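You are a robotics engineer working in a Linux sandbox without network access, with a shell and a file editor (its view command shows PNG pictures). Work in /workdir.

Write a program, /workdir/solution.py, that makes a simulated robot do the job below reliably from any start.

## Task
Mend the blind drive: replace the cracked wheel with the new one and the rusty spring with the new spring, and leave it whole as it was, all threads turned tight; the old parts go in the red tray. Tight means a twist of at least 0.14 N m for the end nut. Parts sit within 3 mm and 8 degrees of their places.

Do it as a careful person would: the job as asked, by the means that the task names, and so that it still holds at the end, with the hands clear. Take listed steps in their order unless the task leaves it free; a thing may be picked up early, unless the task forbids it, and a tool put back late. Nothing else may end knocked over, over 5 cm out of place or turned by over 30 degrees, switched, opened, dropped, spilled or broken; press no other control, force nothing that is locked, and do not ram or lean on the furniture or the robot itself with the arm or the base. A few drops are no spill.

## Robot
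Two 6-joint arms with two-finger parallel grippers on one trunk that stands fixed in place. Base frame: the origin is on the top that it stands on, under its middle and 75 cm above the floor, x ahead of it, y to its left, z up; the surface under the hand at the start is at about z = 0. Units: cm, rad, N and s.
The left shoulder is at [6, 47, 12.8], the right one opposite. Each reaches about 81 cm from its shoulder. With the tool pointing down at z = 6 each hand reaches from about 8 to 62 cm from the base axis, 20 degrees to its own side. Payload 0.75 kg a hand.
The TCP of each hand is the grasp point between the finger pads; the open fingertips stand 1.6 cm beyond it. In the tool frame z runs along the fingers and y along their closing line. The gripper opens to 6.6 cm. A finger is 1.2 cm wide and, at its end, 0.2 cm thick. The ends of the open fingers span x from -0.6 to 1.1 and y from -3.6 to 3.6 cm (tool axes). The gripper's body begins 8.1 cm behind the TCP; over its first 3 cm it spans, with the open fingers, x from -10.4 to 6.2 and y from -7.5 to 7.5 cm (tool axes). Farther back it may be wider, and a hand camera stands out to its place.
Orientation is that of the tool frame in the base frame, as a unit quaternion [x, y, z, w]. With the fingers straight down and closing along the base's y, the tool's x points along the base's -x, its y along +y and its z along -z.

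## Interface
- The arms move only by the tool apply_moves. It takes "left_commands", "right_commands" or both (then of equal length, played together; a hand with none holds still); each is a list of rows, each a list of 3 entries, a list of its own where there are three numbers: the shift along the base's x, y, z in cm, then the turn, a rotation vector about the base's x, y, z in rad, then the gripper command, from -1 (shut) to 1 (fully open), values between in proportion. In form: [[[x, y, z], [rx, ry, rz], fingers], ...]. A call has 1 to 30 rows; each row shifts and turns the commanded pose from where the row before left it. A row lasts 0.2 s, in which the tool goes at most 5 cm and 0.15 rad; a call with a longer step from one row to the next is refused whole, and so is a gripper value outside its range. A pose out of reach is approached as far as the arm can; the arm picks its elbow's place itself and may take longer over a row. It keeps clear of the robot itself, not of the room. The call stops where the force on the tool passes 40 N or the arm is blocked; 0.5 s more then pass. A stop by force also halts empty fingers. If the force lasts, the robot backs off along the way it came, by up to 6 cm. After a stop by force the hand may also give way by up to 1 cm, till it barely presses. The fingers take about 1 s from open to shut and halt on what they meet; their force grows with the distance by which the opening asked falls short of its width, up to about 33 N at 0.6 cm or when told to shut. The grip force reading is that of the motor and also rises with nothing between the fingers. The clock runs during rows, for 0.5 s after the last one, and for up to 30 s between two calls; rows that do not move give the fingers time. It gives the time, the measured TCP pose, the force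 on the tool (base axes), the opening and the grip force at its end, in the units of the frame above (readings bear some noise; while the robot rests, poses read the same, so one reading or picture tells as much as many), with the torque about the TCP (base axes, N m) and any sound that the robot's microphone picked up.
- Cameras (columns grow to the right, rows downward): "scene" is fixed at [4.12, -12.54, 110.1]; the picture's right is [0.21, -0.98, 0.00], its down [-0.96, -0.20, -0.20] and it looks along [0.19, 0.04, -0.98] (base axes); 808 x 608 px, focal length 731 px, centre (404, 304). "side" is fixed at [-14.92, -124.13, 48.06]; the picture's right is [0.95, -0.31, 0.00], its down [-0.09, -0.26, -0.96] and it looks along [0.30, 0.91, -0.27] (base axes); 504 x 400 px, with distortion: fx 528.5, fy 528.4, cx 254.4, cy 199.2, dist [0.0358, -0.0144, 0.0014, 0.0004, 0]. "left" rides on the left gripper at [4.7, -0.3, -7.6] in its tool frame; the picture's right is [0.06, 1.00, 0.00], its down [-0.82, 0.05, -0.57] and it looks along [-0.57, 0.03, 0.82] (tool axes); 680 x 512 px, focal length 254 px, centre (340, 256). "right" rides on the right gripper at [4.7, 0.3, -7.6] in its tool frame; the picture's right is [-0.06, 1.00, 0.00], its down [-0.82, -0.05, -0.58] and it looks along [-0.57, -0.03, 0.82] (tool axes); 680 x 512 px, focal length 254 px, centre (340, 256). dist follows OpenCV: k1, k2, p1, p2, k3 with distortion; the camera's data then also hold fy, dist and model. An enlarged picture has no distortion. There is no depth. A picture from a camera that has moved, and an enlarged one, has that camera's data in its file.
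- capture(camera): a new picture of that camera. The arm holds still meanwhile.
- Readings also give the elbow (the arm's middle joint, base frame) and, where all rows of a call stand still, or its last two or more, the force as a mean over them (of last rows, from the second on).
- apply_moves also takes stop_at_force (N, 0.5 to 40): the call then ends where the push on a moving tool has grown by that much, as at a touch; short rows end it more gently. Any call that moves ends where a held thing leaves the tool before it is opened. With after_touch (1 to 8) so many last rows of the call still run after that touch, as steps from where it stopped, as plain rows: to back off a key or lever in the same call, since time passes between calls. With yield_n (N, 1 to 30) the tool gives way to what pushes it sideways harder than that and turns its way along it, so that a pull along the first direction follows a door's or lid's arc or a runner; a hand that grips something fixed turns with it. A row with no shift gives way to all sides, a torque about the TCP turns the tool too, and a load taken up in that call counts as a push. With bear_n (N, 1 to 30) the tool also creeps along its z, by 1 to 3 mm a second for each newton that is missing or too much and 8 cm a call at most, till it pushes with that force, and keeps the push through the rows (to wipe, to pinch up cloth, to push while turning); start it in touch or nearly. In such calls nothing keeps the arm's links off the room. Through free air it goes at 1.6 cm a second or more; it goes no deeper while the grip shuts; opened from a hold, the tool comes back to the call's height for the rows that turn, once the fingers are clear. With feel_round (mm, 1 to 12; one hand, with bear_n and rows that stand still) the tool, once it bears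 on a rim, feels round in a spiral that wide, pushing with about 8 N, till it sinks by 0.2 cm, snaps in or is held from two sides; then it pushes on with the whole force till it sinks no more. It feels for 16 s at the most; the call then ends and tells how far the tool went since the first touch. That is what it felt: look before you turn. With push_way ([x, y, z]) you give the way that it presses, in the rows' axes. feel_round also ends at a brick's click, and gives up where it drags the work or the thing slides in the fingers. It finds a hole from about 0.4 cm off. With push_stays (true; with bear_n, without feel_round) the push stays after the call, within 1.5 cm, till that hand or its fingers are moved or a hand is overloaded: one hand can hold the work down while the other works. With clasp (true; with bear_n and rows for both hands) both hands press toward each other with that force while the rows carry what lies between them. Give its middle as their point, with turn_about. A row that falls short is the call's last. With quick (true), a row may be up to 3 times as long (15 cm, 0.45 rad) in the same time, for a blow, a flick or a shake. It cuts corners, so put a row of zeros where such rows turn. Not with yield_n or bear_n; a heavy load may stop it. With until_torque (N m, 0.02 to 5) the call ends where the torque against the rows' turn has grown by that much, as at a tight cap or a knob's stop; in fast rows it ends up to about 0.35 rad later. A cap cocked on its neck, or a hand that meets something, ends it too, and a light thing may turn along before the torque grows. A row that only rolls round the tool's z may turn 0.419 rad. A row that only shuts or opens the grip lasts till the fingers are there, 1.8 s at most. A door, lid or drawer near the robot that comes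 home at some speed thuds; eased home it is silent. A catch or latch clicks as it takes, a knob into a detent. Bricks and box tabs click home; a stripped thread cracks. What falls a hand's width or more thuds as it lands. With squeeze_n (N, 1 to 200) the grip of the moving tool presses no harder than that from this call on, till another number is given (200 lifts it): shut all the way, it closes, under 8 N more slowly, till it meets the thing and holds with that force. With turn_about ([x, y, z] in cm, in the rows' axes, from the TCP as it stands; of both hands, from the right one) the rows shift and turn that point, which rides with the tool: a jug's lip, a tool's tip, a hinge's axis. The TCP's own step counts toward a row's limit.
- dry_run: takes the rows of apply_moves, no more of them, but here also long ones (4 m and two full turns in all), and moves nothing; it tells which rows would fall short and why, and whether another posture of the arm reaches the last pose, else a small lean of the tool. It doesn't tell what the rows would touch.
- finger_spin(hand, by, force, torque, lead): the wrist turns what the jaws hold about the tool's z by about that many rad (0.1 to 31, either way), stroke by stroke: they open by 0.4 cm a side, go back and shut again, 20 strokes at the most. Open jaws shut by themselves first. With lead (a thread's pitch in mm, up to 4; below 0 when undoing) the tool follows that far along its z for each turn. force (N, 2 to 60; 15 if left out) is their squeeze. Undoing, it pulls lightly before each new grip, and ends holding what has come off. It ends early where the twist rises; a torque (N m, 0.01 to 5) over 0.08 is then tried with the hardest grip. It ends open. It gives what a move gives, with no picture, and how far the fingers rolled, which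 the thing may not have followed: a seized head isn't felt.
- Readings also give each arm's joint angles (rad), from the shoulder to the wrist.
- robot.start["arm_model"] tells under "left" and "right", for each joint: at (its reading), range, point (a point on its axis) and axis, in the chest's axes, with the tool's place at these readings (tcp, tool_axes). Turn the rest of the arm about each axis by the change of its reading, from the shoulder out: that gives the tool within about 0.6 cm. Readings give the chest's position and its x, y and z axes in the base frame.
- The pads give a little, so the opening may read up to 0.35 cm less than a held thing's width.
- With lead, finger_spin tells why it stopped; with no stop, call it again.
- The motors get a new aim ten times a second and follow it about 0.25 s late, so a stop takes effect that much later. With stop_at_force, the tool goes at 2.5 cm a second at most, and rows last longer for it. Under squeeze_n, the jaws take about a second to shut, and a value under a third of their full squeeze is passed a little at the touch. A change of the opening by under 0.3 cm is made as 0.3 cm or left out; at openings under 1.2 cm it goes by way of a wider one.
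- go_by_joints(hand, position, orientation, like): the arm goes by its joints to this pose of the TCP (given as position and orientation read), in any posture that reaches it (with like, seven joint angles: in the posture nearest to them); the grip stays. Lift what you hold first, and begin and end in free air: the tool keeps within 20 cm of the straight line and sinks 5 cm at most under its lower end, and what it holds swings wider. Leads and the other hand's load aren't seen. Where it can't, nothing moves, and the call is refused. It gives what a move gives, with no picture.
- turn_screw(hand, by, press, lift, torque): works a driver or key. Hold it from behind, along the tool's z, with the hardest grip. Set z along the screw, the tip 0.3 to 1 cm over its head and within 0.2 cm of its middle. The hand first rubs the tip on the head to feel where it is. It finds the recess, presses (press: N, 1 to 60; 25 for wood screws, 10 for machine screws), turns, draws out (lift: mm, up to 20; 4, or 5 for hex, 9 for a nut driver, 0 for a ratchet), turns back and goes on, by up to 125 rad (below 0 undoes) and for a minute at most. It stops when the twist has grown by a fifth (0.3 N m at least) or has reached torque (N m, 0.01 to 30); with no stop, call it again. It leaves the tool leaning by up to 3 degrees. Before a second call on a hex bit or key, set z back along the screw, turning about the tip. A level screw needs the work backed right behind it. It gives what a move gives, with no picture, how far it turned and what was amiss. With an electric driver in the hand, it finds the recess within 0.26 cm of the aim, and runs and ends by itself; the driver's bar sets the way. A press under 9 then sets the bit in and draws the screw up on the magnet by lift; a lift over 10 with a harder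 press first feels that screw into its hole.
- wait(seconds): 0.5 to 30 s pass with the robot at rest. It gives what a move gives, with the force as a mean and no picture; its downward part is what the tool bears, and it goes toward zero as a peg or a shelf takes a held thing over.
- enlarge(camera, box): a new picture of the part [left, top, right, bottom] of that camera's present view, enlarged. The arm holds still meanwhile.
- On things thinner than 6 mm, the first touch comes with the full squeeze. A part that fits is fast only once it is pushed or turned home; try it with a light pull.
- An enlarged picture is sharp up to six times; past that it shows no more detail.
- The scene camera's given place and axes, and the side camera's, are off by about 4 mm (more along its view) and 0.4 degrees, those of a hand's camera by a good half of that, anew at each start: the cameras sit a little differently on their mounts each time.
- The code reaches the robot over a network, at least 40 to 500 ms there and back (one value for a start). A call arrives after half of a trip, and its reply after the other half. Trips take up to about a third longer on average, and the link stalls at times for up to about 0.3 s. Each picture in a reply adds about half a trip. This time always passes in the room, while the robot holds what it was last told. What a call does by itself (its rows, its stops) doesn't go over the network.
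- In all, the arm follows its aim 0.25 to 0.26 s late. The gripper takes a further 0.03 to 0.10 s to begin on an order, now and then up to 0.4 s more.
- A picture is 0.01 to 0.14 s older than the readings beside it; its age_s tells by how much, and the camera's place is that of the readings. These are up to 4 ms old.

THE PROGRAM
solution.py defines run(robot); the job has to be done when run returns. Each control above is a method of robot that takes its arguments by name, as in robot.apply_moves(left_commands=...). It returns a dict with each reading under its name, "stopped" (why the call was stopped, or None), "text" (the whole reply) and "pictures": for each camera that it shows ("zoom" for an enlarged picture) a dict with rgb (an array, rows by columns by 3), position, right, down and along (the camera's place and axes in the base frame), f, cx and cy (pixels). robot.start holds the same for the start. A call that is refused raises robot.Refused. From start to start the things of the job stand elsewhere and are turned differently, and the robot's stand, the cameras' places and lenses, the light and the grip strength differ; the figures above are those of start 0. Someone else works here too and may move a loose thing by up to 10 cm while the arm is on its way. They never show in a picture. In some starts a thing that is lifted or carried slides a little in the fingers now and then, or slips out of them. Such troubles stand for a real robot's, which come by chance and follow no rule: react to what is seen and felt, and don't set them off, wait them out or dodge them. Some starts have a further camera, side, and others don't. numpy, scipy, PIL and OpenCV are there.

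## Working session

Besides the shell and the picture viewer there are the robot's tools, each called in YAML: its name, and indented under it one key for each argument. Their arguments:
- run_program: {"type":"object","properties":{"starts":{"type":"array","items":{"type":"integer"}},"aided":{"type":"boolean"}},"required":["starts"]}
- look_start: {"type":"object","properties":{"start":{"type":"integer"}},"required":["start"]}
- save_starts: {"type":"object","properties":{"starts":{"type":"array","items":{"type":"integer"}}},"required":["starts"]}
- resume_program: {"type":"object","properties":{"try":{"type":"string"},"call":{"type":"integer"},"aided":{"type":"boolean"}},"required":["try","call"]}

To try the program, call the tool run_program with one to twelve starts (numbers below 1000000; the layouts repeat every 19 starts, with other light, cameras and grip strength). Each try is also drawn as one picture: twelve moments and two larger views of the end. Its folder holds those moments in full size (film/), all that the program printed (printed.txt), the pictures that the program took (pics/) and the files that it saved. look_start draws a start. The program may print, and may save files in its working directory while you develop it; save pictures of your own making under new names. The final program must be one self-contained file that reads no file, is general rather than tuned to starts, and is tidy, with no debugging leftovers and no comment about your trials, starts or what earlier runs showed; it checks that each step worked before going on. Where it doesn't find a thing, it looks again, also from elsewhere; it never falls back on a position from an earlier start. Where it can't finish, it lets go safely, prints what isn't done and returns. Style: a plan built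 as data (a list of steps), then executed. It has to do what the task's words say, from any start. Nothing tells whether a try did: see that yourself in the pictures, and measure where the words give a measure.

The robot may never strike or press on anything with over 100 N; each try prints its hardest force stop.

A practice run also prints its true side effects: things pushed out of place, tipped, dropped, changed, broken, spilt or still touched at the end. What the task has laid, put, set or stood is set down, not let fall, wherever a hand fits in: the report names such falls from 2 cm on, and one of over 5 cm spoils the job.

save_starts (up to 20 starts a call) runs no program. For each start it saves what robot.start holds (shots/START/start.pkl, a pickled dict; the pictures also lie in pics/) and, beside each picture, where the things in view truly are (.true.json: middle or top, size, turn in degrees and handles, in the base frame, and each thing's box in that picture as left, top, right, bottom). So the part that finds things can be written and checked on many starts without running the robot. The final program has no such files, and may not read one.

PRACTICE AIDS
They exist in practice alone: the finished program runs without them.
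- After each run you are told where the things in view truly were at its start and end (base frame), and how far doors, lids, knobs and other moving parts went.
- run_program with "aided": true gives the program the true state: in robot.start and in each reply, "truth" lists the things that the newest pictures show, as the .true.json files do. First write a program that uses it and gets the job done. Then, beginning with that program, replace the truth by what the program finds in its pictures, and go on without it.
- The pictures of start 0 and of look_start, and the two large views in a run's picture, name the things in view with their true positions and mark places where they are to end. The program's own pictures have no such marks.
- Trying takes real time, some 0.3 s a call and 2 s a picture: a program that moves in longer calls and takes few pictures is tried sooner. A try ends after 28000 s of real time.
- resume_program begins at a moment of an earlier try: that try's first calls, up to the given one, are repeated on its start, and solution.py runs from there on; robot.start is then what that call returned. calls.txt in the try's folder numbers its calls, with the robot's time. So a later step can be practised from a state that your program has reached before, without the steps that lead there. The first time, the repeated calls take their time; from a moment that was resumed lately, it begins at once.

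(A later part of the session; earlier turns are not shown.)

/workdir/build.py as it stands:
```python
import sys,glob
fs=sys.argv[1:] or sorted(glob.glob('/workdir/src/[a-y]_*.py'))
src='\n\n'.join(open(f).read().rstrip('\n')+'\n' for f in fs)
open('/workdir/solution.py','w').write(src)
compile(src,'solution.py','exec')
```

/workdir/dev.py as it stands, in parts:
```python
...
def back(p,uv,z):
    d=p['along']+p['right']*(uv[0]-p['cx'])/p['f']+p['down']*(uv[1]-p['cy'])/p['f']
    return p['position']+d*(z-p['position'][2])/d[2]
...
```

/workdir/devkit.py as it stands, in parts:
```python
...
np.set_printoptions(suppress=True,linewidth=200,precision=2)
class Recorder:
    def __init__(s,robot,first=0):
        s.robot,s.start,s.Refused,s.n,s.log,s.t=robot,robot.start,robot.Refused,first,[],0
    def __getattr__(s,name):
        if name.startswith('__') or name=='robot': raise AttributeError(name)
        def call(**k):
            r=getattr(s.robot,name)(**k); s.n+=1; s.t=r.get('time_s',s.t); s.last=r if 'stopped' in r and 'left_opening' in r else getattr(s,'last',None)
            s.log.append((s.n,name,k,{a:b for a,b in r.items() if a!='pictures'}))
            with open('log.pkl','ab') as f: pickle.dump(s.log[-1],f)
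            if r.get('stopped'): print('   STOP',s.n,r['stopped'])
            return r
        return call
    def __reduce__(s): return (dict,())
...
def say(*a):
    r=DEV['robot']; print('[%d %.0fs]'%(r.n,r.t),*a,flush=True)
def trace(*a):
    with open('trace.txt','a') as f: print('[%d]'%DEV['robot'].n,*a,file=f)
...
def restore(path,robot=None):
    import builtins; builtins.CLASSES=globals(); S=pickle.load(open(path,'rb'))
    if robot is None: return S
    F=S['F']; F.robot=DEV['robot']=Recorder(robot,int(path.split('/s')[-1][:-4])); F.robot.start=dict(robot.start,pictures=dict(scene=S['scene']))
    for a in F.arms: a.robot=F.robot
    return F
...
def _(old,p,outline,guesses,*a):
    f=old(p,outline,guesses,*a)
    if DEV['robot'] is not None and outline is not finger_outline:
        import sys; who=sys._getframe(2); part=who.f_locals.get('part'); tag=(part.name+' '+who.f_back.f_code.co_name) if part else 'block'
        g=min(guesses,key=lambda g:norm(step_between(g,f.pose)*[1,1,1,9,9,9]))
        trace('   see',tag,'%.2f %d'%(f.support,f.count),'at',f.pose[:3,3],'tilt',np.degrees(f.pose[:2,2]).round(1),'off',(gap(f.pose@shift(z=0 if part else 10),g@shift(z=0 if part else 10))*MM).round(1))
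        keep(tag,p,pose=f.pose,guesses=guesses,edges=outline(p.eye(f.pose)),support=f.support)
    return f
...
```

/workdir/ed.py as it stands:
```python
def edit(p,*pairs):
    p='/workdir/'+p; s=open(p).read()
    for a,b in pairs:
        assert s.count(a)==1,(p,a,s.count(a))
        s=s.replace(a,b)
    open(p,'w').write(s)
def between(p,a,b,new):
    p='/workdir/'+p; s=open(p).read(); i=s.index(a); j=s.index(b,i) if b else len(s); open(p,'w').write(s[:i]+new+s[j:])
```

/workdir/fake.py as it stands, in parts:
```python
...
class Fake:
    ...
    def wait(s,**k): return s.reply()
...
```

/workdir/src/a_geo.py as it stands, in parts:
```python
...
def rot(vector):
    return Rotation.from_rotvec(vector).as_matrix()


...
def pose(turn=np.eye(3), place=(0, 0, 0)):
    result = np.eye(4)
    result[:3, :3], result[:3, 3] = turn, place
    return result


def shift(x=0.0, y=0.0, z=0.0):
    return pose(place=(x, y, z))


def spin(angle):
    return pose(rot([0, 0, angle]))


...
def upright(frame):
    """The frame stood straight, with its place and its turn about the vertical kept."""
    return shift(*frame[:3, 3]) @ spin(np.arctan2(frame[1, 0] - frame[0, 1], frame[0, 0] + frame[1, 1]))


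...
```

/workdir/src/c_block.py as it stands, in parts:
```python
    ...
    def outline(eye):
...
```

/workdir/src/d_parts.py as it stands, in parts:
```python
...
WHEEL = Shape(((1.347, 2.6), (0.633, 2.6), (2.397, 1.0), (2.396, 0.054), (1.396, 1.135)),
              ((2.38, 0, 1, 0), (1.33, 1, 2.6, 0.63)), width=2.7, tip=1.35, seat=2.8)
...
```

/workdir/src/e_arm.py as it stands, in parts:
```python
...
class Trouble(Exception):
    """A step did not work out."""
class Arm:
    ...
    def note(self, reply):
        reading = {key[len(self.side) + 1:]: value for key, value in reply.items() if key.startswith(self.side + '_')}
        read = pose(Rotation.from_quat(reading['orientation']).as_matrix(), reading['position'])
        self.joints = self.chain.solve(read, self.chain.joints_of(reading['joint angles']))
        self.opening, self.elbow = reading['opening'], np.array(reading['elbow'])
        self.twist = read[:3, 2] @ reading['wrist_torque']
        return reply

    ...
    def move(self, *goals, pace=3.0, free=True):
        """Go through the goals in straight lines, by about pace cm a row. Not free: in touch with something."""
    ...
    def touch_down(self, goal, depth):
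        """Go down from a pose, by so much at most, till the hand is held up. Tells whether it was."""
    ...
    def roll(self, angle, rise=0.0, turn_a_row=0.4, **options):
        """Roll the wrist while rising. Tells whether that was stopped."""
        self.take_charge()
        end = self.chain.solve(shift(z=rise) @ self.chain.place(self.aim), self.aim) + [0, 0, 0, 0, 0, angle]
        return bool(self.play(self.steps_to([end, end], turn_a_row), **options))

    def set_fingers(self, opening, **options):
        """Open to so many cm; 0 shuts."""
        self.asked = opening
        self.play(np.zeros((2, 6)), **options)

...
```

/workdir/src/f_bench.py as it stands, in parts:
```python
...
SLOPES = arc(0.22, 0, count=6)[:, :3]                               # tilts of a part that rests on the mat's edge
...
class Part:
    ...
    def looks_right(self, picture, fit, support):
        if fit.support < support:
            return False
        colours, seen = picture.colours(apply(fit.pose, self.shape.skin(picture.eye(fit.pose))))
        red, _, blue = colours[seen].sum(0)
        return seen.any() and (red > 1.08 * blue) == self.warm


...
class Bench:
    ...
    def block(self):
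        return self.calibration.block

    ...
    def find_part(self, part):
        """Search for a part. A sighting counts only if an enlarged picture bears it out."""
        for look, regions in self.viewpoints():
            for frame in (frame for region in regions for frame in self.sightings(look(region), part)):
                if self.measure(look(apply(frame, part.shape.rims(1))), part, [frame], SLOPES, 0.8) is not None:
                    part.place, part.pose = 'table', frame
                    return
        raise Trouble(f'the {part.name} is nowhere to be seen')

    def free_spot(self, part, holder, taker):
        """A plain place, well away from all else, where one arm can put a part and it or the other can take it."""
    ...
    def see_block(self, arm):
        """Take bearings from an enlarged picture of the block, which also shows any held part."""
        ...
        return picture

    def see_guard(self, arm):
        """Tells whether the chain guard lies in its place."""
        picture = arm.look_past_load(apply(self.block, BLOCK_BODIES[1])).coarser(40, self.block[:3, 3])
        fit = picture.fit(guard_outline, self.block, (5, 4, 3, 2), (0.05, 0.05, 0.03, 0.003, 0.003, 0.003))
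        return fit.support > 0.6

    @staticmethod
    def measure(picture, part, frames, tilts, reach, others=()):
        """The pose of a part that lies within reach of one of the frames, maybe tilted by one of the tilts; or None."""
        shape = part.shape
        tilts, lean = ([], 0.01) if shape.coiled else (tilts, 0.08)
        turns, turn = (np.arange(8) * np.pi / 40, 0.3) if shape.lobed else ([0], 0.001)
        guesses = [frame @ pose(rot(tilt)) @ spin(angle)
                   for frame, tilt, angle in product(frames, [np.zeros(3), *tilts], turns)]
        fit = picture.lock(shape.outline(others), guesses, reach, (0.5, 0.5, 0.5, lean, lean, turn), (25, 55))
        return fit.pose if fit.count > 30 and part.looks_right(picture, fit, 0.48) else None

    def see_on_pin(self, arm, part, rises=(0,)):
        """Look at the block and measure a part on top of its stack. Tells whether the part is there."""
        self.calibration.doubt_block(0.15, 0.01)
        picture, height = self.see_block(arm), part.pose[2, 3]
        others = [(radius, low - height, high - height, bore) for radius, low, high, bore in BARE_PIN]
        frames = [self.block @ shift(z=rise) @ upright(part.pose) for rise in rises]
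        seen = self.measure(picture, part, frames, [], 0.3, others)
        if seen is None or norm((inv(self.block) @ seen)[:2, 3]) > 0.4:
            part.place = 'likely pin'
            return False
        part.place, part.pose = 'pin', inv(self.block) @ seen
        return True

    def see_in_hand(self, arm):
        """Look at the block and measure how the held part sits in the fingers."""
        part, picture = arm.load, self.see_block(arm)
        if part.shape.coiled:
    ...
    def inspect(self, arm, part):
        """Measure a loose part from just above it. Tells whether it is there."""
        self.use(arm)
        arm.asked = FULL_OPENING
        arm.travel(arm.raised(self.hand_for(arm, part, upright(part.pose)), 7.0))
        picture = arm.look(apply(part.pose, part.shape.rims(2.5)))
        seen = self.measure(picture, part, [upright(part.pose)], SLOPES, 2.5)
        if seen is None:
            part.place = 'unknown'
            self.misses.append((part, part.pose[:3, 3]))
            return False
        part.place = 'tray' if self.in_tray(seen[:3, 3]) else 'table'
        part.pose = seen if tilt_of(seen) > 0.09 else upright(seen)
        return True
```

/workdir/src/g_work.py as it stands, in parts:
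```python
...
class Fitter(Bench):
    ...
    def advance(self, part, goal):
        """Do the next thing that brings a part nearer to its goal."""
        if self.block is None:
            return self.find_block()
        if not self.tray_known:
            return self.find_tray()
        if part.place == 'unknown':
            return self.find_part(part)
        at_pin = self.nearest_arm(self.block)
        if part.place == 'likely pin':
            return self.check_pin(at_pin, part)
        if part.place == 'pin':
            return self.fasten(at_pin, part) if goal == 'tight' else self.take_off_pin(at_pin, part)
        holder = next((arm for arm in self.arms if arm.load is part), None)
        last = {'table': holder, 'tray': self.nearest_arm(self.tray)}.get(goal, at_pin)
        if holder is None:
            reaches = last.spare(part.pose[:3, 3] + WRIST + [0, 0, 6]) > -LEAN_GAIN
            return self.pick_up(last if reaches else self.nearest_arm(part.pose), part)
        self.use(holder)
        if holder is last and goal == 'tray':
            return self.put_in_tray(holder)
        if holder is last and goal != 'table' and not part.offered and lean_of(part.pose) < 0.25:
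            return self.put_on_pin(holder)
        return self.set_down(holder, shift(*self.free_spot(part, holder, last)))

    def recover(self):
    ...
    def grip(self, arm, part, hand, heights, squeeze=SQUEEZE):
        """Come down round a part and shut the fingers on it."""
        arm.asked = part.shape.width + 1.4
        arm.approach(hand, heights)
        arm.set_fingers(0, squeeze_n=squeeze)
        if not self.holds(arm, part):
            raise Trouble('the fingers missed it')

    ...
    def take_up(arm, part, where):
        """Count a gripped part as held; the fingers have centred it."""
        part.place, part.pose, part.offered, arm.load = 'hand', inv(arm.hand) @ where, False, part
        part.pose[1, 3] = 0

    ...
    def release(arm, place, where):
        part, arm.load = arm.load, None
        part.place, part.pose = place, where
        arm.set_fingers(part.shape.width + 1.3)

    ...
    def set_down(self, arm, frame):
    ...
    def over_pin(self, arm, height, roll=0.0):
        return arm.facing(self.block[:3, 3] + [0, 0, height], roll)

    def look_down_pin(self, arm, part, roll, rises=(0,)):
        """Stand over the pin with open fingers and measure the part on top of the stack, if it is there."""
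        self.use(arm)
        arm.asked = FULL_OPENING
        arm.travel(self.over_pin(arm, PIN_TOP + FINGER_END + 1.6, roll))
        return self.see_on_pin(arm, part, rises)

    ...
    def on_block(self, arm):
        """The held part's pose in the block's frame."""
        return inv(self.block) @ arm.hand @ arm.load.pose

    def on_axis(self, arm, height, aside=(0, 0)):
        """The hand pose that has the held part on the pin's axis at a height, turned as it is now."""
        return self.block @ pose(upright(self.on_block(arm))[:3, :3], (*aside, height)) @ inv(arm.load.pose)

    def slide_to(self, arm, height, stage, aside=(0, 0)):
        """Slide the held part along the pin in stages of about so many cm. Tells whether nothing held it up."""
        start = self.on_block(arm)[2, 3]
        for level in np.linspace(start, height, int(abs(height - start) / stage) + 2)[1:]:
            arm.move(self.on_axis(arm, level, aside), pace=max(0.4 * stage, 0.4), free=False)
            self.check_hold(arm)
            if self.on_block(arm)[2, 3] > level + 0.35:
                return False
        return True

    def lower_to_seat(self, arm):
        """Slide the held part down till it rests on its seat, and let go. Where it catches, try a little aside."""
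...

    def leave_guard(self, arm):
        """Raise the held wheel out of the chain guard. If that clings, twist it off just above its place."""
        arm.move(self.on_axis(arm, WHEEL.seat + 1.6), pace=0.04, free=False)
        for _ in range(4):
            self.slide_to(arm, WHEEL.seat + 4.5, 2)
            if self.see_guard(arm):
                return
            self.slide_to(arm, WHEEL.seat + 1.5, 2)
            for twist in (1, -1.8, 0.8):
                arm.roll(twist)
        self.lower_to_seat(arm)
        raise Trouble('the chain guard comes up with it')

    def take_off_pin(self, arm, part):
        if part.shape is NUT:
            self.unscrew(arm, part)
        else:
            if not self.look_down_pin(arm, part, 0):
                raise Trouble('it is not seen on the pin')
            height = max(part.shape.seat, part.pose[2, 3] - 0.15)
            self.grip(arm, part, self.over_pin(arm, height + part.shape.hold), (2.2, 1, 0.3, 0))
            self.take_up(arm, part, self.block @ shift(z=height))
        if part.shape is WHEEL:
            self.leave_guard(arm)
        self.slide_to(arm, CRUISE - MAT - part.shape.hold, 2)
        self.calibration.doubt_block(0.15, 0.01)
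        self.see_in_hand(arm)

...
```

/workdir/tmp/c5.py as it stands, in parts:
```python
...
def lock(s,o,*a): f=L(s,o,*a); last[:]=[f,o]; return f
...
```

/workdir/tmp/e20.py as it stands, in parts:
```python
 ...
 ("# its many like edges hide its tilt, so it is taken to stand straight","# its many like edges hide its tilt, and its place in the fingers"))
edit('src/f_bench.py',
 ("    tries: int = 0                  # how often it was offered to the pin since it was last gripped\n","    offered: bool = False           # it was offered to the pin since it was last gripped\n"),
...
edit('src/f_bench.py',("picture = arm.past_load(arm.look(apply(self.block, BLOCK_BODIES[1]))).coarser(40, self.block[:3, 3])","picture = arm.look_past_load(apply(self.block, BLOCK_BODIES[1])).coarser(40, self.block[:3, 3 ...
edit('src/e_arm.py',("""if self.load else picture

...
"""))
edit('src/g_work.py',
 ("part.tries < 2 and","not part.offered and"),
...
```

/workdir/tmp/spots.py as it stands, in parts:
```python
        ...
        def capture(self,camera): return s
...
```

View /workdir/tmp/a.png

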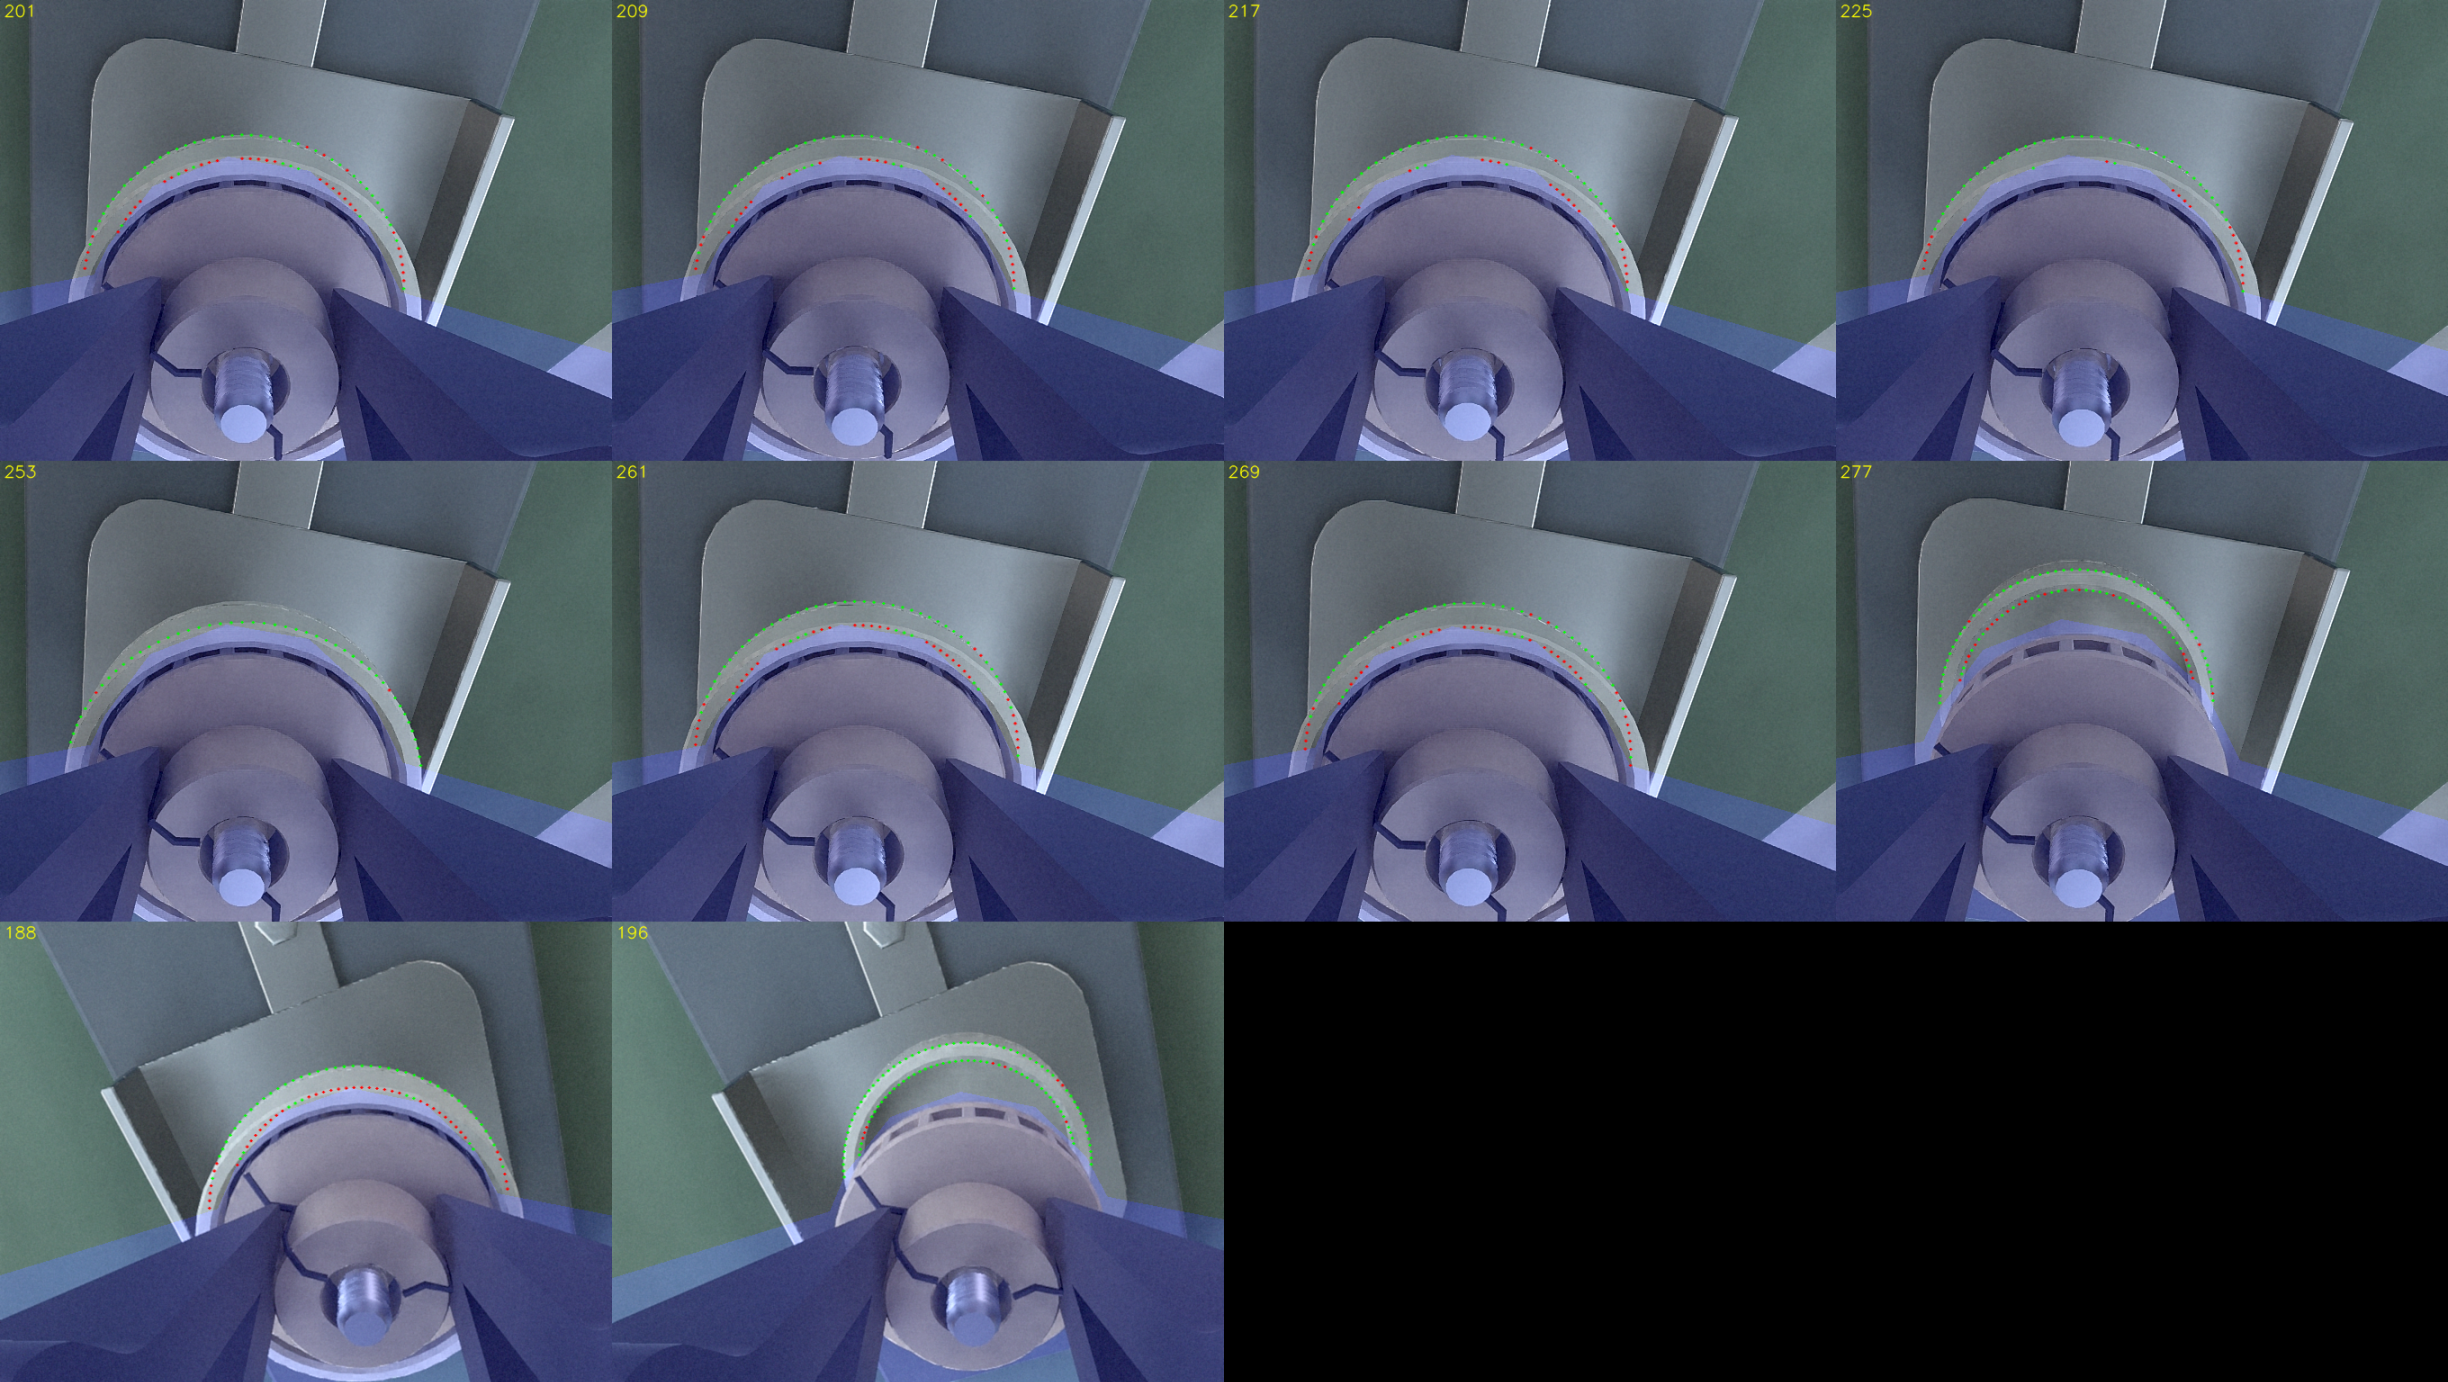

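```bash
cd /workdir && cat > ex9.py <<'E'
def things(x):
    if isinstance(x,dict):
        if 'name' in x and 'centre' in x: yield x
        else:
            for v in x.values(): yield from things(v)
    elif isinstance(x,(list,tuple)):
        for v in x: yield from things(v)
def run(robot):
    F=restore('/workdir/runs/016_start28/s187.pkl',robot); robot=F.robot; a=F.arms[0]; w=F.parts['cracked wheel']
    def truth(tag):
        r=robot.capture(camera=a.side); T={t['name']:t for t in things(r.get('truth'))}
        say(tag,[(n[:7],T[n]['centre'],T[n]['yaw'],T[n]['tilt']) for n in('chain guard','cracked wheel') if n in T],robot.last['left_wrist_force'],'hand',(inv(F.block)@a.hand)[:3,3])
        return 'chain guard' in T and T['chain guard']['centre'][2]>4.2
    F.look_down_pin(a,w,0.0)
    for k,mode in enumerate(['high','low','side+','side-','highsoft']*7):
        try:
            dz={'high':.35,'low':-.3,'highsoft':.35}.get(mode,.1)
            F.grip(a,w,F.over_pin(a,2.8+WHEEL.hold+dz,0),(2.2,1,.3,0) if k==0 else (.3,0),6 if 'soft' in mode else 20)
            h=(inv(F.block)@a.hand)[:3,3]
            F.take_up(a,w,F.block@shift(z=2.8))
            aside={'side+':(.15,.1),'side-':(-.15,-.1)}.get(mode,(0,0))
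            if 'side' in mode: a.move(F.on_axis(a,2.8,aside),free=False)
            a.move(F.on_axis(a,4.7,aside),pace=.05,free=False)
            if truth('%s grip %s'%(mode,h-[0,0,2.8+WHEEL.hold])):
                robot.wait(seconds=6)
                if truth('   CLING; waited'):
                    a.move(F.on_axis(a,4.7,(-2*aside[0],-2*aside[1])),pace=.05,free=False); truth('   recentred')
            a.touch_down(F.on_axis(a,2.95),.3); F.release(a,'pin',shift(z=2.8))
            if k%5==4: F.see_block(a)
        except Exception as e: say('error',repr(e)); a.set_fingers(4.1); a.load=None
E
python3 build.py src/[a-y]_*.py devkit.py ex9.py
```

```text
(no output)
```

resume_program:
  try: "016_start28"
  call: 187
  aided: true

```text
start 28: the program ran to its end; ended at 1082 s after 438 calls; force stops 0; side effects: bd guard is still touched; bd wheel old is still touched; picture: runs/018_start28/film.png
truly, at the start (base frame, cm): blind bracket block middle [37.2, 5.3, 5.8], turned -60.0 degrees; chain guard middle [37.2, 5.3, 3.9], turned -60.0 degrees; new wheel middle [17.5, 24.9, 1.8], turned 18.0 degrees; new spring middle [34.1, 25.9, 1.5], turned -161.0 degrees; tube adapter middle [37.2, 5.3, 6.5], turned -60.0 degrees; brass collar middle [37.2, 5.3, 8.8], turned -60.0 degrees; end nut middle [37.2, 5.3, 10.0], turned -60.0 degrees; cracked wheel middle [37.2, 5.3, 4.7], turned -60.0 degrees; red tray top [25.3, -21.9, 1.0], turned -91.0 degrees; red tray middle [25.3, -21.9, 1.7], turned -91.0 degrees; green work board middle [32.8, 5.9, 0.3], turned -91.0 degrees; blind drive leaflet middle [60.5, 5.3, 13.3], turned -92.0 degrees; square bowl middle [58.9, -37.7, 2.2], turned -108.0 degrees; square bowl middle [46.7, 59.8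, 17.1], turned -95.0 degrees
truly, at the end (base frame, cm): blind bracket block middle [37.7, 5.1, 5.8], turned -60.0 degrees; chain guard middle [37.7, 5.1, 3.9], turned -62.0 degrees; new wheel middle [17.5, 24.9, 1.8], turned 17.0 degrees; new spring middle [34.2, 25.9, 1.5], turned -161.0 degrees; tube adapter middle [26.2, -0.6, 2.4], turned -61.0 degrees; brass collar middle [25.1, 24.6, 1.1], turned -61.0 degrees; end nut middle [28.3, 16.4, 1.3], turned -119.0 degrees; cracked wheel middle [37.7, 5.1, 4.7], turned -67.0 degrees; rusty spring middle [25.3, -18.2, 1.9], turned -124.0 degrees; red tray top [25.5, -21.9, 1.0], turned -91.0 degrees; green work board middle [32.9, 5.9, 0.3], turned -91.0 degrees; blind drive leaflet middle [60.5, 5.3, 13.3], turned -92.0 degrees; red tray middle [25.5, -21.9, 1.7], turned -91.0 degrees; square bowl middle [58.9, -37.7, 2.2], turned -108.0 degrees
p [-0.01 -0.07  0.26] [('chain g', [37.5, 5.2, 3.9], -61.0, 0), ('cracked', [37.5, 5.2, 6.3], -66.0, 0)] [-0.9, 0.5, -3.2] hand [ 0.02 -0.03  7.67]
[468 799s] low grip [-0.09 -0.04 -0.3 ] [('chain g', [37.5, 5.2, 3.9], -61.0, 0), ('cracked', [37.6, 5.2, 6.6], -67.0, 0)] [0.7, -1.0, -2.6] hand [-0.03 -0.01  7.4 ]
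[481 822s] side+ grip [ 0.03 -0.07  0.1 ] [('chain g', [37.5, 5.2, 3.9], -62.0, 0), ('cracked', [37.6, 5.1, 6.2], -67.0, 0)] [-2.5, -0.3, -3.9] hand [ 0.12 -0.02  7.37]
[493 844s] side- grip [-0.17 -0.07 -0.17] [('chain g', [37.5, 5.2, 3.9], -62.0, 0), ('cracked', [37.6, 5.1, 6.8], -66.0, 0)] [-1.7, 2.6, -3.1] hand [-0.14 -0.03  7.72]
[506 867s] highsoft grip [-0.09 -0.05  0.41] [('chain g', [37.5, 5.2, 3.9], -62.0, 0), ('cracked', [37.6, 5.1, 6.7], -66.0, 0)] [-2.5, 1.2, -3.0] hand [-0.07 -0.03  8.15]
[516 886s] high grip [-0.07 -0.07  0.16] [('chain g', [37.6, 5.2, 3.9], -62.0, 0), ('cracked', [37.6, 5.1, 6.4], -68.0, 0)] [0.3, -3.1, -2.1] hand [-0.02 -0.07  7.68]
[528 908s] low grip [-0.02 -0.07 -0.32] [('chain g', [37.6, 5.2, 3.9], -62.0, 0), ('cracked', [37.6, 5.2, 6.6], -70.0, 0)] [-0.9, 0.5, -3.4] hand [-0.03 -0.02  7.33]
[540 929s] side+ grip [-0.05 -0.13 -0.24] [('chain g', [37.6, 5.2, 3.9], -62.0, 0), ('cracked', [37.6, 5.1, 6.6], -70.0, 0)] [-1.6, 1.9, -2.7] hand [0.   0.   7.45]
[552 952s] side- grip [-0.04 -0.08  0.06] [('chain g', [37.6, 5.2, 3.9], -62.0, 0), ('cracked', [37.6, 5.1, 6.4], -70.0, 0)] [0.2, -0.2, -2.7] hand [-0.05 -0.07  7.57]
[563 973s] highsoft grip [-0.01 -0.04  0.18] [('chain g', [37.6, 5.2, 3.9], -62.0, 0), ('cracked', [37.6, 5.1, 6.3], -69.0, 1)] [-2.4, 2.1, -3.5] hand [0.03 0.01 7.56]
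[575 993s] high grip [-0.02 -0.05  0.38] [('chain g', [37.6, 5.2, 3.9], -62.0, 0), ('cracked', [37.6, 5.1, 6.4], -69.0, 0)] [-1.8, 1.6, -2.9] hand [ 0.01 -0.01  7.82]
[586 1014s] low grip [ 0.02 -0.04 -0.38] [('chain g', [37.6, 5.2, 3.9], -62.0, 0), ('cracked', [37.7, 5.1, 6.3], -69.0, 1)] [0.3, -0.9, -0.5] hand [ 0.06 -0.    7.08]
[599 1037s] side+ grip [-0.1  -0.06  0.17] [('chain g', [37.7, 5.1, 3.9], -62.0, 0), ('cracked', [37.7, 5.1, 6.4], -69.0, 1)] [1.6, -2.1, -1.7] hand [-0.07 -0.03  7.67]
[609 1056s] side- grip [-0.15 -0.08 -0.12] [('chain g', [37.7, 5.1, 3.9], -62.0, 0), ('cracked', [37.6, 5.1, 6.7], -68.0, 0)] [1.6, -1.6, -4.1] hand [-0.21 -0.05  7.74]
[620 1077s] highsoft grip [-0.16 -0.09  0.1 ] [('chain g', [37.7, 5.1, 3.9], -62.0, 0), ('cracked', [37.7, 5.1, 6.6], -67.0, 0)] [-0.7, 0.5, -2.9] hand [-0.1  -0.    7.84]
```

```bash
cd /workdir; cat runs/018_start28/printed.txt | cut -c1-200
```

```text
[198 315s] high grip [ 0.01 -0.11  0.19] [('chain g', [37.3, 5.3, 5.6], -62.0, 0), ('cracked', [37.3, 5.3, 6.4], -62.0, 0)] [-3.1, 2.0, -3.8] hand [ 0.02 -0.1   7.7 ]
[200 321s]    CLING; waited [('chain g', [37.3, 5.2, 5.7], -62.0, 0), ('cracked', [37.3, 5.2, 6.6], -62.0, 0)] [-3.3, 1.1, -2.3] hand [ 0.02 -0.1   7.7 ]
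[202 323s]    recentred [('chain g', [37.3, 5.2, 5.7], -62.0, 0), ('cracked', [37.3, 5.2, 6.6], -62.0, 0)] [0.7, -3.2, -0.5] hand [ 0.05 -0.07  7.87]
[213 344s] low grip [ 0.03 -0.11 -0.32] [('chain g', [37.3, 5.3, 5.4], -63.0, 1), ('cracked', [37.4, 5.3, 6.2], -63.0, 1)] [-1.2, -1.0, -2.8] hand [ 0.02 -0.07  6.99]
[215 351s]    CLING; waited [('chain g', [37.4, 5.3, 5.6], -63.0, 1), ('cracked', [37.4, 5.2, 6.4], -63.0, 1)] [-1.9, -1.2, -2.2] hand [ 0.02 -0.07  6.99]
[217 354s]    recentred [('chain g', [37.4, 5.3, 5.5], -63.0, 0), ('cracked', [37.4, 5.3, 6.3], -63.0, 0)] [2.8, -7.4, 0.0] hand [ 0.07 -0.07  7.09]
[230 377s] side+ grip [-0.11 -0.1   0.07] [('chain g', [37.3, 5.2, 3.9], -64.0, 0), ('cracked', [37.4, 5.2, 6.5], -65.0, 0)] [-2.9, 2.9, -4.2] hand [-0.1  -0.09  7.64]
[242 399s] side- grip [-0.07 -0.1   0.09] [('chain g', [37.3, 5.2, 3.9], -63.0, 0), ('cracked', [37.4, 5.2, 6.5], -65.0, 0)] [0.8, 0.0, -2.7] hand [-0.08 -0.08  7.71]
[254 421s] highsoft grip [ 0.01 -0.05  0.33] [('chain g', [37.4, 5.2, 3.9], -63.0, 0), ('cracked', [37.4, 5.2, 6.3], -66.0, 0)] [-1.7, 0.8, -3.3] hand [ 0.08 -0.03  7.76]
[267 443s] high grip [-0.2  -0.1   0.17] [('chain g', [37.4, 5.2, 3.9], -63.0, 0), ('cracked', [37.4, 5.2, 6.4], -66.0, 1)] [-1.8, 0.5, -3.1] hand [-0.12 -0.07  7.59]
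[279 464s] low grip [ 0.01 -0.06 -0.32] [('chain g', [37.4, 5.2, 3.9], -63.0, 0), ('cracked', [37.4, 5.2, 6.3], -68.0, 0)] [-1.3, 0.1, -3.1] hand [ 0.01 -0.01  7.04]
[292 487s] side+ grip [ 0.02 -0.03  0.22] [('chain g', [37.4, 5.2, 3.9], -63.0, 0), ('cracked', [37.4, 5.2, 6.3], -68.0, 1)] [-1.3, 0.8, -3.4] hand [ 0.1  -0.02  7.57]
[307 512s] side- grip [ 0.   -0.1   0.06] [('chain g', [37.4, 5.2, 3.9], -63.0, 0), ('cracked', [37.4, 5.3, 6.7], -70.0, 0)] [-0.4, 0.7, -2.3] hand [-0.03 -0.05  7.87]
[318 533s] highsoft grip [-0.14 -0.04  0.29] [('chain g', [37.4, 5.2, 3.9], -63.0, 0), ('cracked', [37.4, 5.2, 6.6], -71.0, 0)] [-2.4, 1.1, -3.3] hand [-0.11  0.01  7.97]
[331 555s] high grip [-0.07 -0.07  0.18] [('chain g', [37.4, 5.2, 3.9], -63.0, 0), ('cracked', [37.5, 5.2, 6.4], -71.0, 0)] [-3.0, 2.0, -2.1] hand [-0.08 -0.02  7.68]
[342 576s] low grip [-0.   -0.03 -0.33] [('chain g', [37.4, 5.2, 3.9], -63.0, 0), ('cracked', [37.4, 5.3, 6.2], -70.0, 0)] [2.5, -1.8, -1.6] hand [-0.02 -0.04  7.04]
[354 598s] side+ grip [ 0.08 -0.03  0.27] [('chain g', [37.5, 5.2, 3.9], -61.0, 0), ('cracked', [37.5, 5.2, 6.3], -69.0, 1)] [-2.2, 0.8, -4.2] hand [0.18 0.   7.66]
[366 619s] side- grip [-0.17 -0.08 -0.08] [('chain g', [37.5, 5.3, 3.9], -61.0, 0), ('cracked', [37.4, 5.2, 6.8], -67.0, 0)] [-0.1, 1.3, -1.9] hand [-0.13 -0.09  7.84]
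[380 644s] highsoft grip [-0.06 -0.08  0.38] [('chain g', [37.5, 5.2, 3.9], -61.0, 0), ('cracked', [37.5, 5.2, 6.4], -68.0, 1)] [-0.5, -0.4, -2.5] hand [-0.08 -0.01  7.89]
[391 664s] high grip [-0.13 -0.06  0.09] [('chain g', [37.5, 5.2, 3.9], -61.0, 0), ('cracked', [37.5, 5.2, 6.4], -68.0, 0)] [-0.7, -0.3, -2.8] hand [-0.1  -0.01  7.62]
[405 688s] low grip [ 0.2  -0.02 -0.28] [('chain g', [37.5, 5.2, 3.9], -61.0, 0), ('cracked', [37.5, 5.2, 6.2], -68.0, 0)] [-2.1, 0.6, -2.0] hand [0.19 0.03 6.97]
[418 711s] side+ grip [ 0.02 -0.02  0.06] [('chain g', [37.5, 5.2, 3.9], -62.0, 0), ('cracked', [37.5, 5.2, 6.5], -68.0, 0)] [-1.5, -0.7, -2.5] hand [0.03 0.02 7.71]
[430 732s] side- grip [ 0.05 -0.07  0.19] [('chain g', [37.5, 5.2, 3.9], -62.0, 0), ('cracked', [37.5, 5.2, 6.8], -67.0, 0)] [0.4, 2.4, -3.2] hand [ 0.07 -0.05  8.07]
[442 754s] highsoft grip [-0.17 -0.05  0.11] [('chain g', [37.5, 5.2, 3.9], -62.0, 0), ('cracked', [37.5, 5.2, 6.4], -66.0, 0)] [-1.4, 0.1, -2.6] hand [-0.11 -0.02  7.55]
[454 775s] high grip [-0.01 -0.07  0.26] [('chain g', [37.5, 5.2, 3.9], -61.0, 0), ('cracked', [37.5, 5.2, 6.3], -66.0, 0)] [-0.9, 0.5, -3.2] hand [ 0.02 -0.03  7.67]
[468 799s] low grip [-0.09 -0.04 -0.3 ] [('chain g', [37.5, 5.2, 3.9], -61.0, 0), ('cracked', [37.6, 5.2, 6.6], -67.0, 0)] [0.7, -1.0, -2.6] hand [-0.03 -0.01  7.4 ]
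[481 822s] side+ grip [ 0.03 -0.07  0.1 ] [('chain g', [37.5, 5.2, 3.9], -62.0, 0), ('cracked', [37.6, 5.1, 6.2], -67.0, 0)] [-2.5, -0.3, -3.9] hand [ 0.12 -0.02  7.37]
[493 844s] side- grip [-0.17 -0.07 -0.17] [('chain g', [37.5, 5.2, 3.9], -62.0, 0), ('cracked', [37.6, 5.1, 6.8], -66.0, 0)] [-1.7, 2.6, -3.1] hand [-0.14 -0.03  7.72]
[506 867s] highsoft grip [-0.09 -0.05  0.41] [('chain g', [37.5, 5.2, 3.9], -62.0, 0), ('cracked', [37.6, 5.1, 6.7], -66.0, 0)] [-2.5, 1.2, -3.0] hand [-0.07 -0.03  8.15]
[516 886s] high grip [-0.07 -0.07  0.16] [('chain g', [37.6, 5.2, 3.9], -62.0, 0), ('cracked', [37.6, 5.1, 6.4], -68.0, 0)] [0.3, -3.1, -2.1] hand [-0.02 -0.07  7.68]
[528 908s] low grip [-0.02 -0.07 -0.32] [('chain g', [37.6, 5.2, 3.9], -62.0, 0), ('cracked', [37.6, 5.2, 6.6], -70.0, 0)] [-0.9, 0.5, -3.4] hand [-0.03 -0.02  7.33]
[540 929s] side+ grip [-0.05 -0.13 -0.24] [('chain g', [37.6, 5.2, 3.9], -62.0, 0), ('cracked', [37.6, 5.1, 6.6], -70.0, 0)] [-1.6, 1.9, -2.7] hand [0.   0.   7.45]
[552 952s] side- grip [-0.04 -0.08  0.06] [('chain g', [37.6, 5.2, 3.9], -62.0, 0), ('cracked', [37.6, 5.1, 6.4], -70.0, 0)] [0.2, -0.2, -2.7] hand [-0.05 -0.07  7.57]
[563 973s] highsoft grip [-0.01 -0.04  0.18] [('chain g', [37.6, 5.2, 3.9], -62.0, 0), ('cracked', [37.6, 5.1, 6.3], -69.0, 1)] [-2.4, 2.1, -3.5] hand [0.03 0.01 7.56]
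[575 993s] high grip [-0.02 -0.05  0.38] [('chain g', [37.6, 5.2, 3.9], -62.0, 0), ('cracked', [37.6, 5.1, 6.4], -69.0, 0)] [-1.8, 1.6, -2.9] hand [ 0.01 -0.01  7.82]
[586 1014s] low grip [ 0.02 -0.04 -0.38] [('chain g', [37.6, 5.2, 3.9], -62.0, 0), ('cracked', [37.7, 5.1, 6.3], -69.0, 1)] [0.3, -0.9, -0.5] hand [ 0.06 -0.    7.08]
[599 1037s] side+ grip [-0.1  -0.06  0.17] [('chain g', [37.7, 5.1, 3.9], -62.0, 0), ('cracked', [37.7, 5.1, 6.4], -69.0, 1)] [1.6, -2.1, -1.7] hand [-0.07 -0.03  7.67]
[609 1056s] side- grip [-0.15 -0.08 -0.12] [('chain g', [37.7, 5.1, 3.9], -62.0, 0), ('cracked', [37.6, 5.1, 6.7], -68.0, 0)] [1.6, -1.6, -4.1] hand [-0.21 -0.05  7.74]
[620 1077s] highsoft grip [-0.16 -0.09  0.1 ] [('chain g', [37.7, 5.1, 3.9], -62.0, 0), ('cracked', [37.7, 5.1, 6.6], -67.0, 0)] [-0.7, 0.5, -2.9] hand [-0.1  -0.    7.84]
```

```bash
cd /workdir && python3 - <<'E'
from ed import *
edit('src/e_arm.py',('''        self.twist = read[:3, 2] @ reading['wrist_torque']
''','''        self.twist, self.upthrust = read[:3, 2] @ reading['wrist_torque'], reading['wrist_force'][2]
'''))
edit('src/g_work.py',('''            if self.on_block(arm)[2, 3] > level + 0.35:
                return False
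''','''            if self.on_block(arm)[2, 3] > level + (0.35 if arm.upthrust > 5 else 0.7):
                return False
'''),('''        return self.set_down(holder, shift(*self.free_spot(part, holder, last)))
''','''        self.bad_spots.append(self.free_spot(part, holder, last))
        self.set_down(holder, shift(*self.bad_spots[-1]))
        self.bad_spots.pop()
'''))
between('src/g_work.py','    def leave_guard(','    def take_off_pin(','''    def leave_guard(self, arm):
        """Twist the held wheel loose from the chain guard and raise it. If the guard comes too, put both back."""
        arm.move(shift(z=-0.4) @ arm.hand, pace=0.4, free=False)
        arm.roll(0.12)
        arm.move(self.on_axis(arm, WHEEL.seat + 1.8), pace=0.1, free=False)
        self.slide_to(arm, WHEEL.seat + 4.5, 2)
        if not self.see_guard(arm):
            self.lower_to_seat(arm)
            raise Trouble('the chain guard comes up with it')

''')
between('src/f_bench.py','    @staticmethod\n    def measure(','    def see_on_pin(','''    @staticmethod
    def measure(picture, part, frames, tilts, reach, others=(), give=0.08):
        """The pose of a part that lies within reach of one of the frames, or None.

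        Its tilt is theirs, give or take so much, unless one of the further tilts fits clearly better.
        """
        shape = part.shape
        turns, turn = (np.arange(8) * np.pi / 40, 0.3) if shape.lobed else ([0], 0.001)

        def best_fit(tilts, give):
            guesses = [frame @ pose(rot(tilt)) @ spin(angle) for frame, tilt, angle in product(frames, tilts, turns)]
            return picture.lock(shape.outline(others), guesses, reach, (0.5, 0.5, 0.5, give, give, turn), (25, 55))

        fit = best_fit([np.zeros(3)], 0.01 if shape.coiled else give)
        if len(tilts) and not shape.coiled:
            tilted = best_fit(tilts, 0.08)
            fit = tilted if tilted.count > 1.15 * fit.count else fit
        return fit.pose if fit.count > 30 and part.looks_right(picture, fit, 0.48) else None

''')
edit('src/f_bench.py',("[frame], SLOPES, 0.8) is not None","[frame], SLOPES, 0.8) is not None"),
 ("seen = self.measure(picture, part, [upright(part.pose)], SLOPES, 2.5)","seen = self.measure(picture, part, [upright(part.pose)], SLOPES, 2.5, give=0.015)"))
E
grep -n "measure(" src/*.py; sed -n 120,200p fake.py
```

```text
src/f_bench.py:203:                if self.measure(look(apply(frame, part.shape.rims(1))), part, [frame], SLOPES, 0.8) is not None:
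src/f_bench.py:258:    def measure(picture, part, frames, tilts, reach, others=(), give=0.08):
src/f_bench.py:282:        seen = self.measure(picture, part, frames, [], 0.3, others)
src/f_bench.py:295:        seen = self.measure(picture, part, [arm.hand @ shift(z=slide) @ part.pose for slide in (0, 0.5)],
src/f_bench.py:307:        seen = self.measure(picture, part, [upright(part.pose)], SLOPES, 2.5, give=0.015)
        for h,rows in(('left',left_commands),('right',right_commands)):
            if rows is None: continue
            assert 1<=len(rows)<=30; json.dumps(rows); s.t+=.8
            for d,w,g in rows:
                assert norm(d)<=5 and (norm(w)<=.15 or norm(w)<=.419 and norm(np.cross(w,s.cmd[h][:3,2]))<.002) and -1<=g<=1,(d,w,g)
                s.cmd[h]=pose(rot(w)@s.cmd[h][:3,:3],s.cmd[h][:3,3]+d); s.fingers(h,3.3*(g+1)); stop=s.step(h); s.t+=.2
                if s.twist>k.get('until_torque',9)+.07: stop='torque'
                if stop: s.cmd[h]=s.K[h].place(s.q[h]); return s.reply(stop)
        return s.reply()
    def go_by_joints(s,hand,position,orientation): s.cmd[hand]=pose(Rotation.from_quat(orientation).as_matrix(),position); s.step(hand); return s.reply()
    def wait(s,**k): return s.reply()
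    def capture(s,camera,box=None):
        d=dict(s.start['pictures'][camera]); size=np.array(d['rgb'].shape[1::-1]); s.n+=1; s.pics+=1
        if camera in s.K:
            T=s.K[camera].place(s.q[camera])@inv(s.A[camera].told_mount); d.update(position=T[:3,3],right=T[:3,0],down=T[:3,1],along=T[:3,2]); cam=s.hand(camera)@inv(s.A[camera].mount)
        else: cam=shift(.6,-.6)@Picture.of(d).camera
        if box:
            b=np.array(box,float); assert (b[:2]>=0).all() and (b[2:]<=size).all(); k=(size/(b[2:]-b[:2])).min(); size=np.round((b[2:]-b[:2])*k).astype(int)
            d.update(f=d['f']*k,cx=(d['cx']-b[0])*k,cy=(d['cy']-b[1])*k)
        things=[(s.mat,globals()['box'](-35,35,-15,15,0,.6),(57,83,77)),(s.T['tray'],TRAY,(115,42,40)),(np.eye(4),tube(5.5,0,5),(70,75,85))]+[(s.T['block'],m,c) for m,c in BLOCK]+[(s.T[n],MESH[sh],COL[n]) for n,sh in s.shape.items()]
        from scipy.spatial import ConvexHull
        for h,a in s.A.items():
            for B in [apply(s.hand(h),(b-b.mean(0))*.93+b.mean(0)) for b in finger_bodies(s.g[h])]+([] if h==camera else [np.vstack([p+corners((-3,)*3,(3,)*3) for p in pq]) for W in [[a.shoulder,s.elbow(h),apply(s.hand(h),(0,0,-20)),apply(s.hand(h),(0,0,-10))]] for pq in zip(W,W[1:])]):
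                things.append((np.eye(4),[[B[t]] for t in ConvexHull(B).simplices],(35,38,42)))
        im=render(cam,2*d['f'],np.array([d['cx'],d['cy']])*2-.5,size*2,things); im=cv2.resize(im,None,fx=.5,fy=.5,interpolation=cv2.INTER_AREA)
        d['rgb']=np.clip(im+rng.normal(size=im.shape),0,255).astype(np.uint8)
        return dict(pictures={camera:d,'zoom':d})
    enlarge=capture
if __name__=='__main__':
    out='/tmp/fk'+sys.argv[1]; shutil.rmtree(out,ignore_errors=True); os.makedirs(out); os.chdir(out)
    m=types.ModuleType('sol'); sys.modules['sol']=m; exec(compile(open('/workdir/solution.py').read(),'/workdir/solution.py','exec'),m.__dict__)
    f=Fake(int(sys.argv[1]),sys.argv[2:]); t0=time.time(); m.run(f)
    print('calls',f.n,'pictures',f.pics,'sim %.0f s'%f.t,'real %.0f s'%(time.time()-t0),'nut turned %.2f'%f.turned)
    print('; '.join('%s %s'%(n,(inv(f.T['tray' if n[0] in'cr' else 'block'])@f.T[n])[:3,3].round(2)) for n in f.shape))
```

```bash
cd /workdir && python3 - <<'E'
from ed import *
edit('devkit.py',("who=sys._getframe(2); part=who.f_locals.get('part');","who=sys._getframe(2); who=who.f_back if who.f_code.co_name=='best_fit' else who; part=who.f_locals.get('part');"),
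("""            if r.get('stopped'): print(""","""            if r.get('truth') and name in('capture','enlarge'): trace('      truth',' | '.join('%s %s y%.0f t%.0f'%(t['name'].split()[-1] if t['name'][0] not in 'nr' else t['name'][0]+t['name'].split()[-1],np.round(t['centre'],1).tolist(),t['yaw'],t['tilt']) for t in {t['name']:t for t in things(r['truth'])}.values() if t['name'].split()[-1] in('block','guard','wheel','spring','adapter','collar','nut')))
            if r.get('stopped'): print("""),
("class Recorder:","""def things(x):
    if isinstance(x,dict):
        if 'name' in x and 'centre' in x: yield x
        else:
            for v in x.values(): yield from things(v)
    elif isinstance(x,(list,tuple)):
        for v in x: yield from things(v)
class Recorder:"""))
E
python3 build.py src/[a-y]_*.py devkit.py; nproc; (for i in 0 5 9 12; do (python3 fake.py $i > tmp/fk$i.txt 2>&1 &) ; done; sleep 150; for i in 0 5 9 12; do echo "--- $i"; grep -v -- '->' tmp/fk$i.txt | cut -c1-330; done)
```

```text
2
--- 0
!! off-centre grip new wheel [-0.51 -0.    3.01]
   STOP 487 torque
The blind drive is mended.
calls 512 pictures 74 sim 819 s real 63 s nut turned -0.50
cracked wheel [2.27 0.23 0.4 ]; new wheel [0.  0.  2.8]; rusty spring [-3.14  0.08  0.4 ]; new spring [0.   0.   5.35]; tube adapter [0.   0.   4.12]; brass collar [0.   0.   7.64]; end nut [0.   0.   8.61]
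--- 5
!! off-centre grip new wheel [ 0.32 -0.03  3.13]
   STOP 471 torque
The blind drive is mended.
calls 496 pictures 73 sim 813 s real 53 s nut turned -0.46
cracked wheel [ 2.31 -0.09  0.4 ]; new wheel [0.  0.  2.8]; rusty spring [-3.27  0.07  0.4 ]; new spring [0.   0.   5.35]; tube adapter [0.   0.   4.12]; brass collar [0.   0.   7.64]; end nut [0.   0.   8.61]
--- 9
!! off-centre grip new wheel [ 0.29 -0.    3.  ]
   STOP 474 torque
The blind drive is mended.
calls 501 pictures 71 sim 816 s real 61 s nut turned -0.49
cracked wheel [2.3  0.11 0.4 ]; new wheel [-0.  -0.   2.8]; rusty spring [-3.34 -0.01  0.4 ]; new spring [-0.   -0.    5.35]; tube adapter [-0.   -0.    4.12]; brass collar [-0.   -0.    7.64]; end nut [-0.   -0.    8.61]
--- 12
   STOP 473 torque
The blind drive is mended.
calls 499 pictures 73 sim 834 s real 59 s nut turned -0.50
cracked wheel [2.24 0.06 0.4 ]; new wheel [0.  0.  2.8]; rusty spring [-3.35  0.2   0.4 ]; new spring [0.   0.   5.35]; tube adapter [0.   0.   4.12]; brass collar [0.   0.   7.64]; end nut [0.   0.   8.61]
```

```bash
cd /workdir && cp -r src old/src_019 && python3 build.py src/[a-y]_*.py devkit.py
```

```text
(no output)
```

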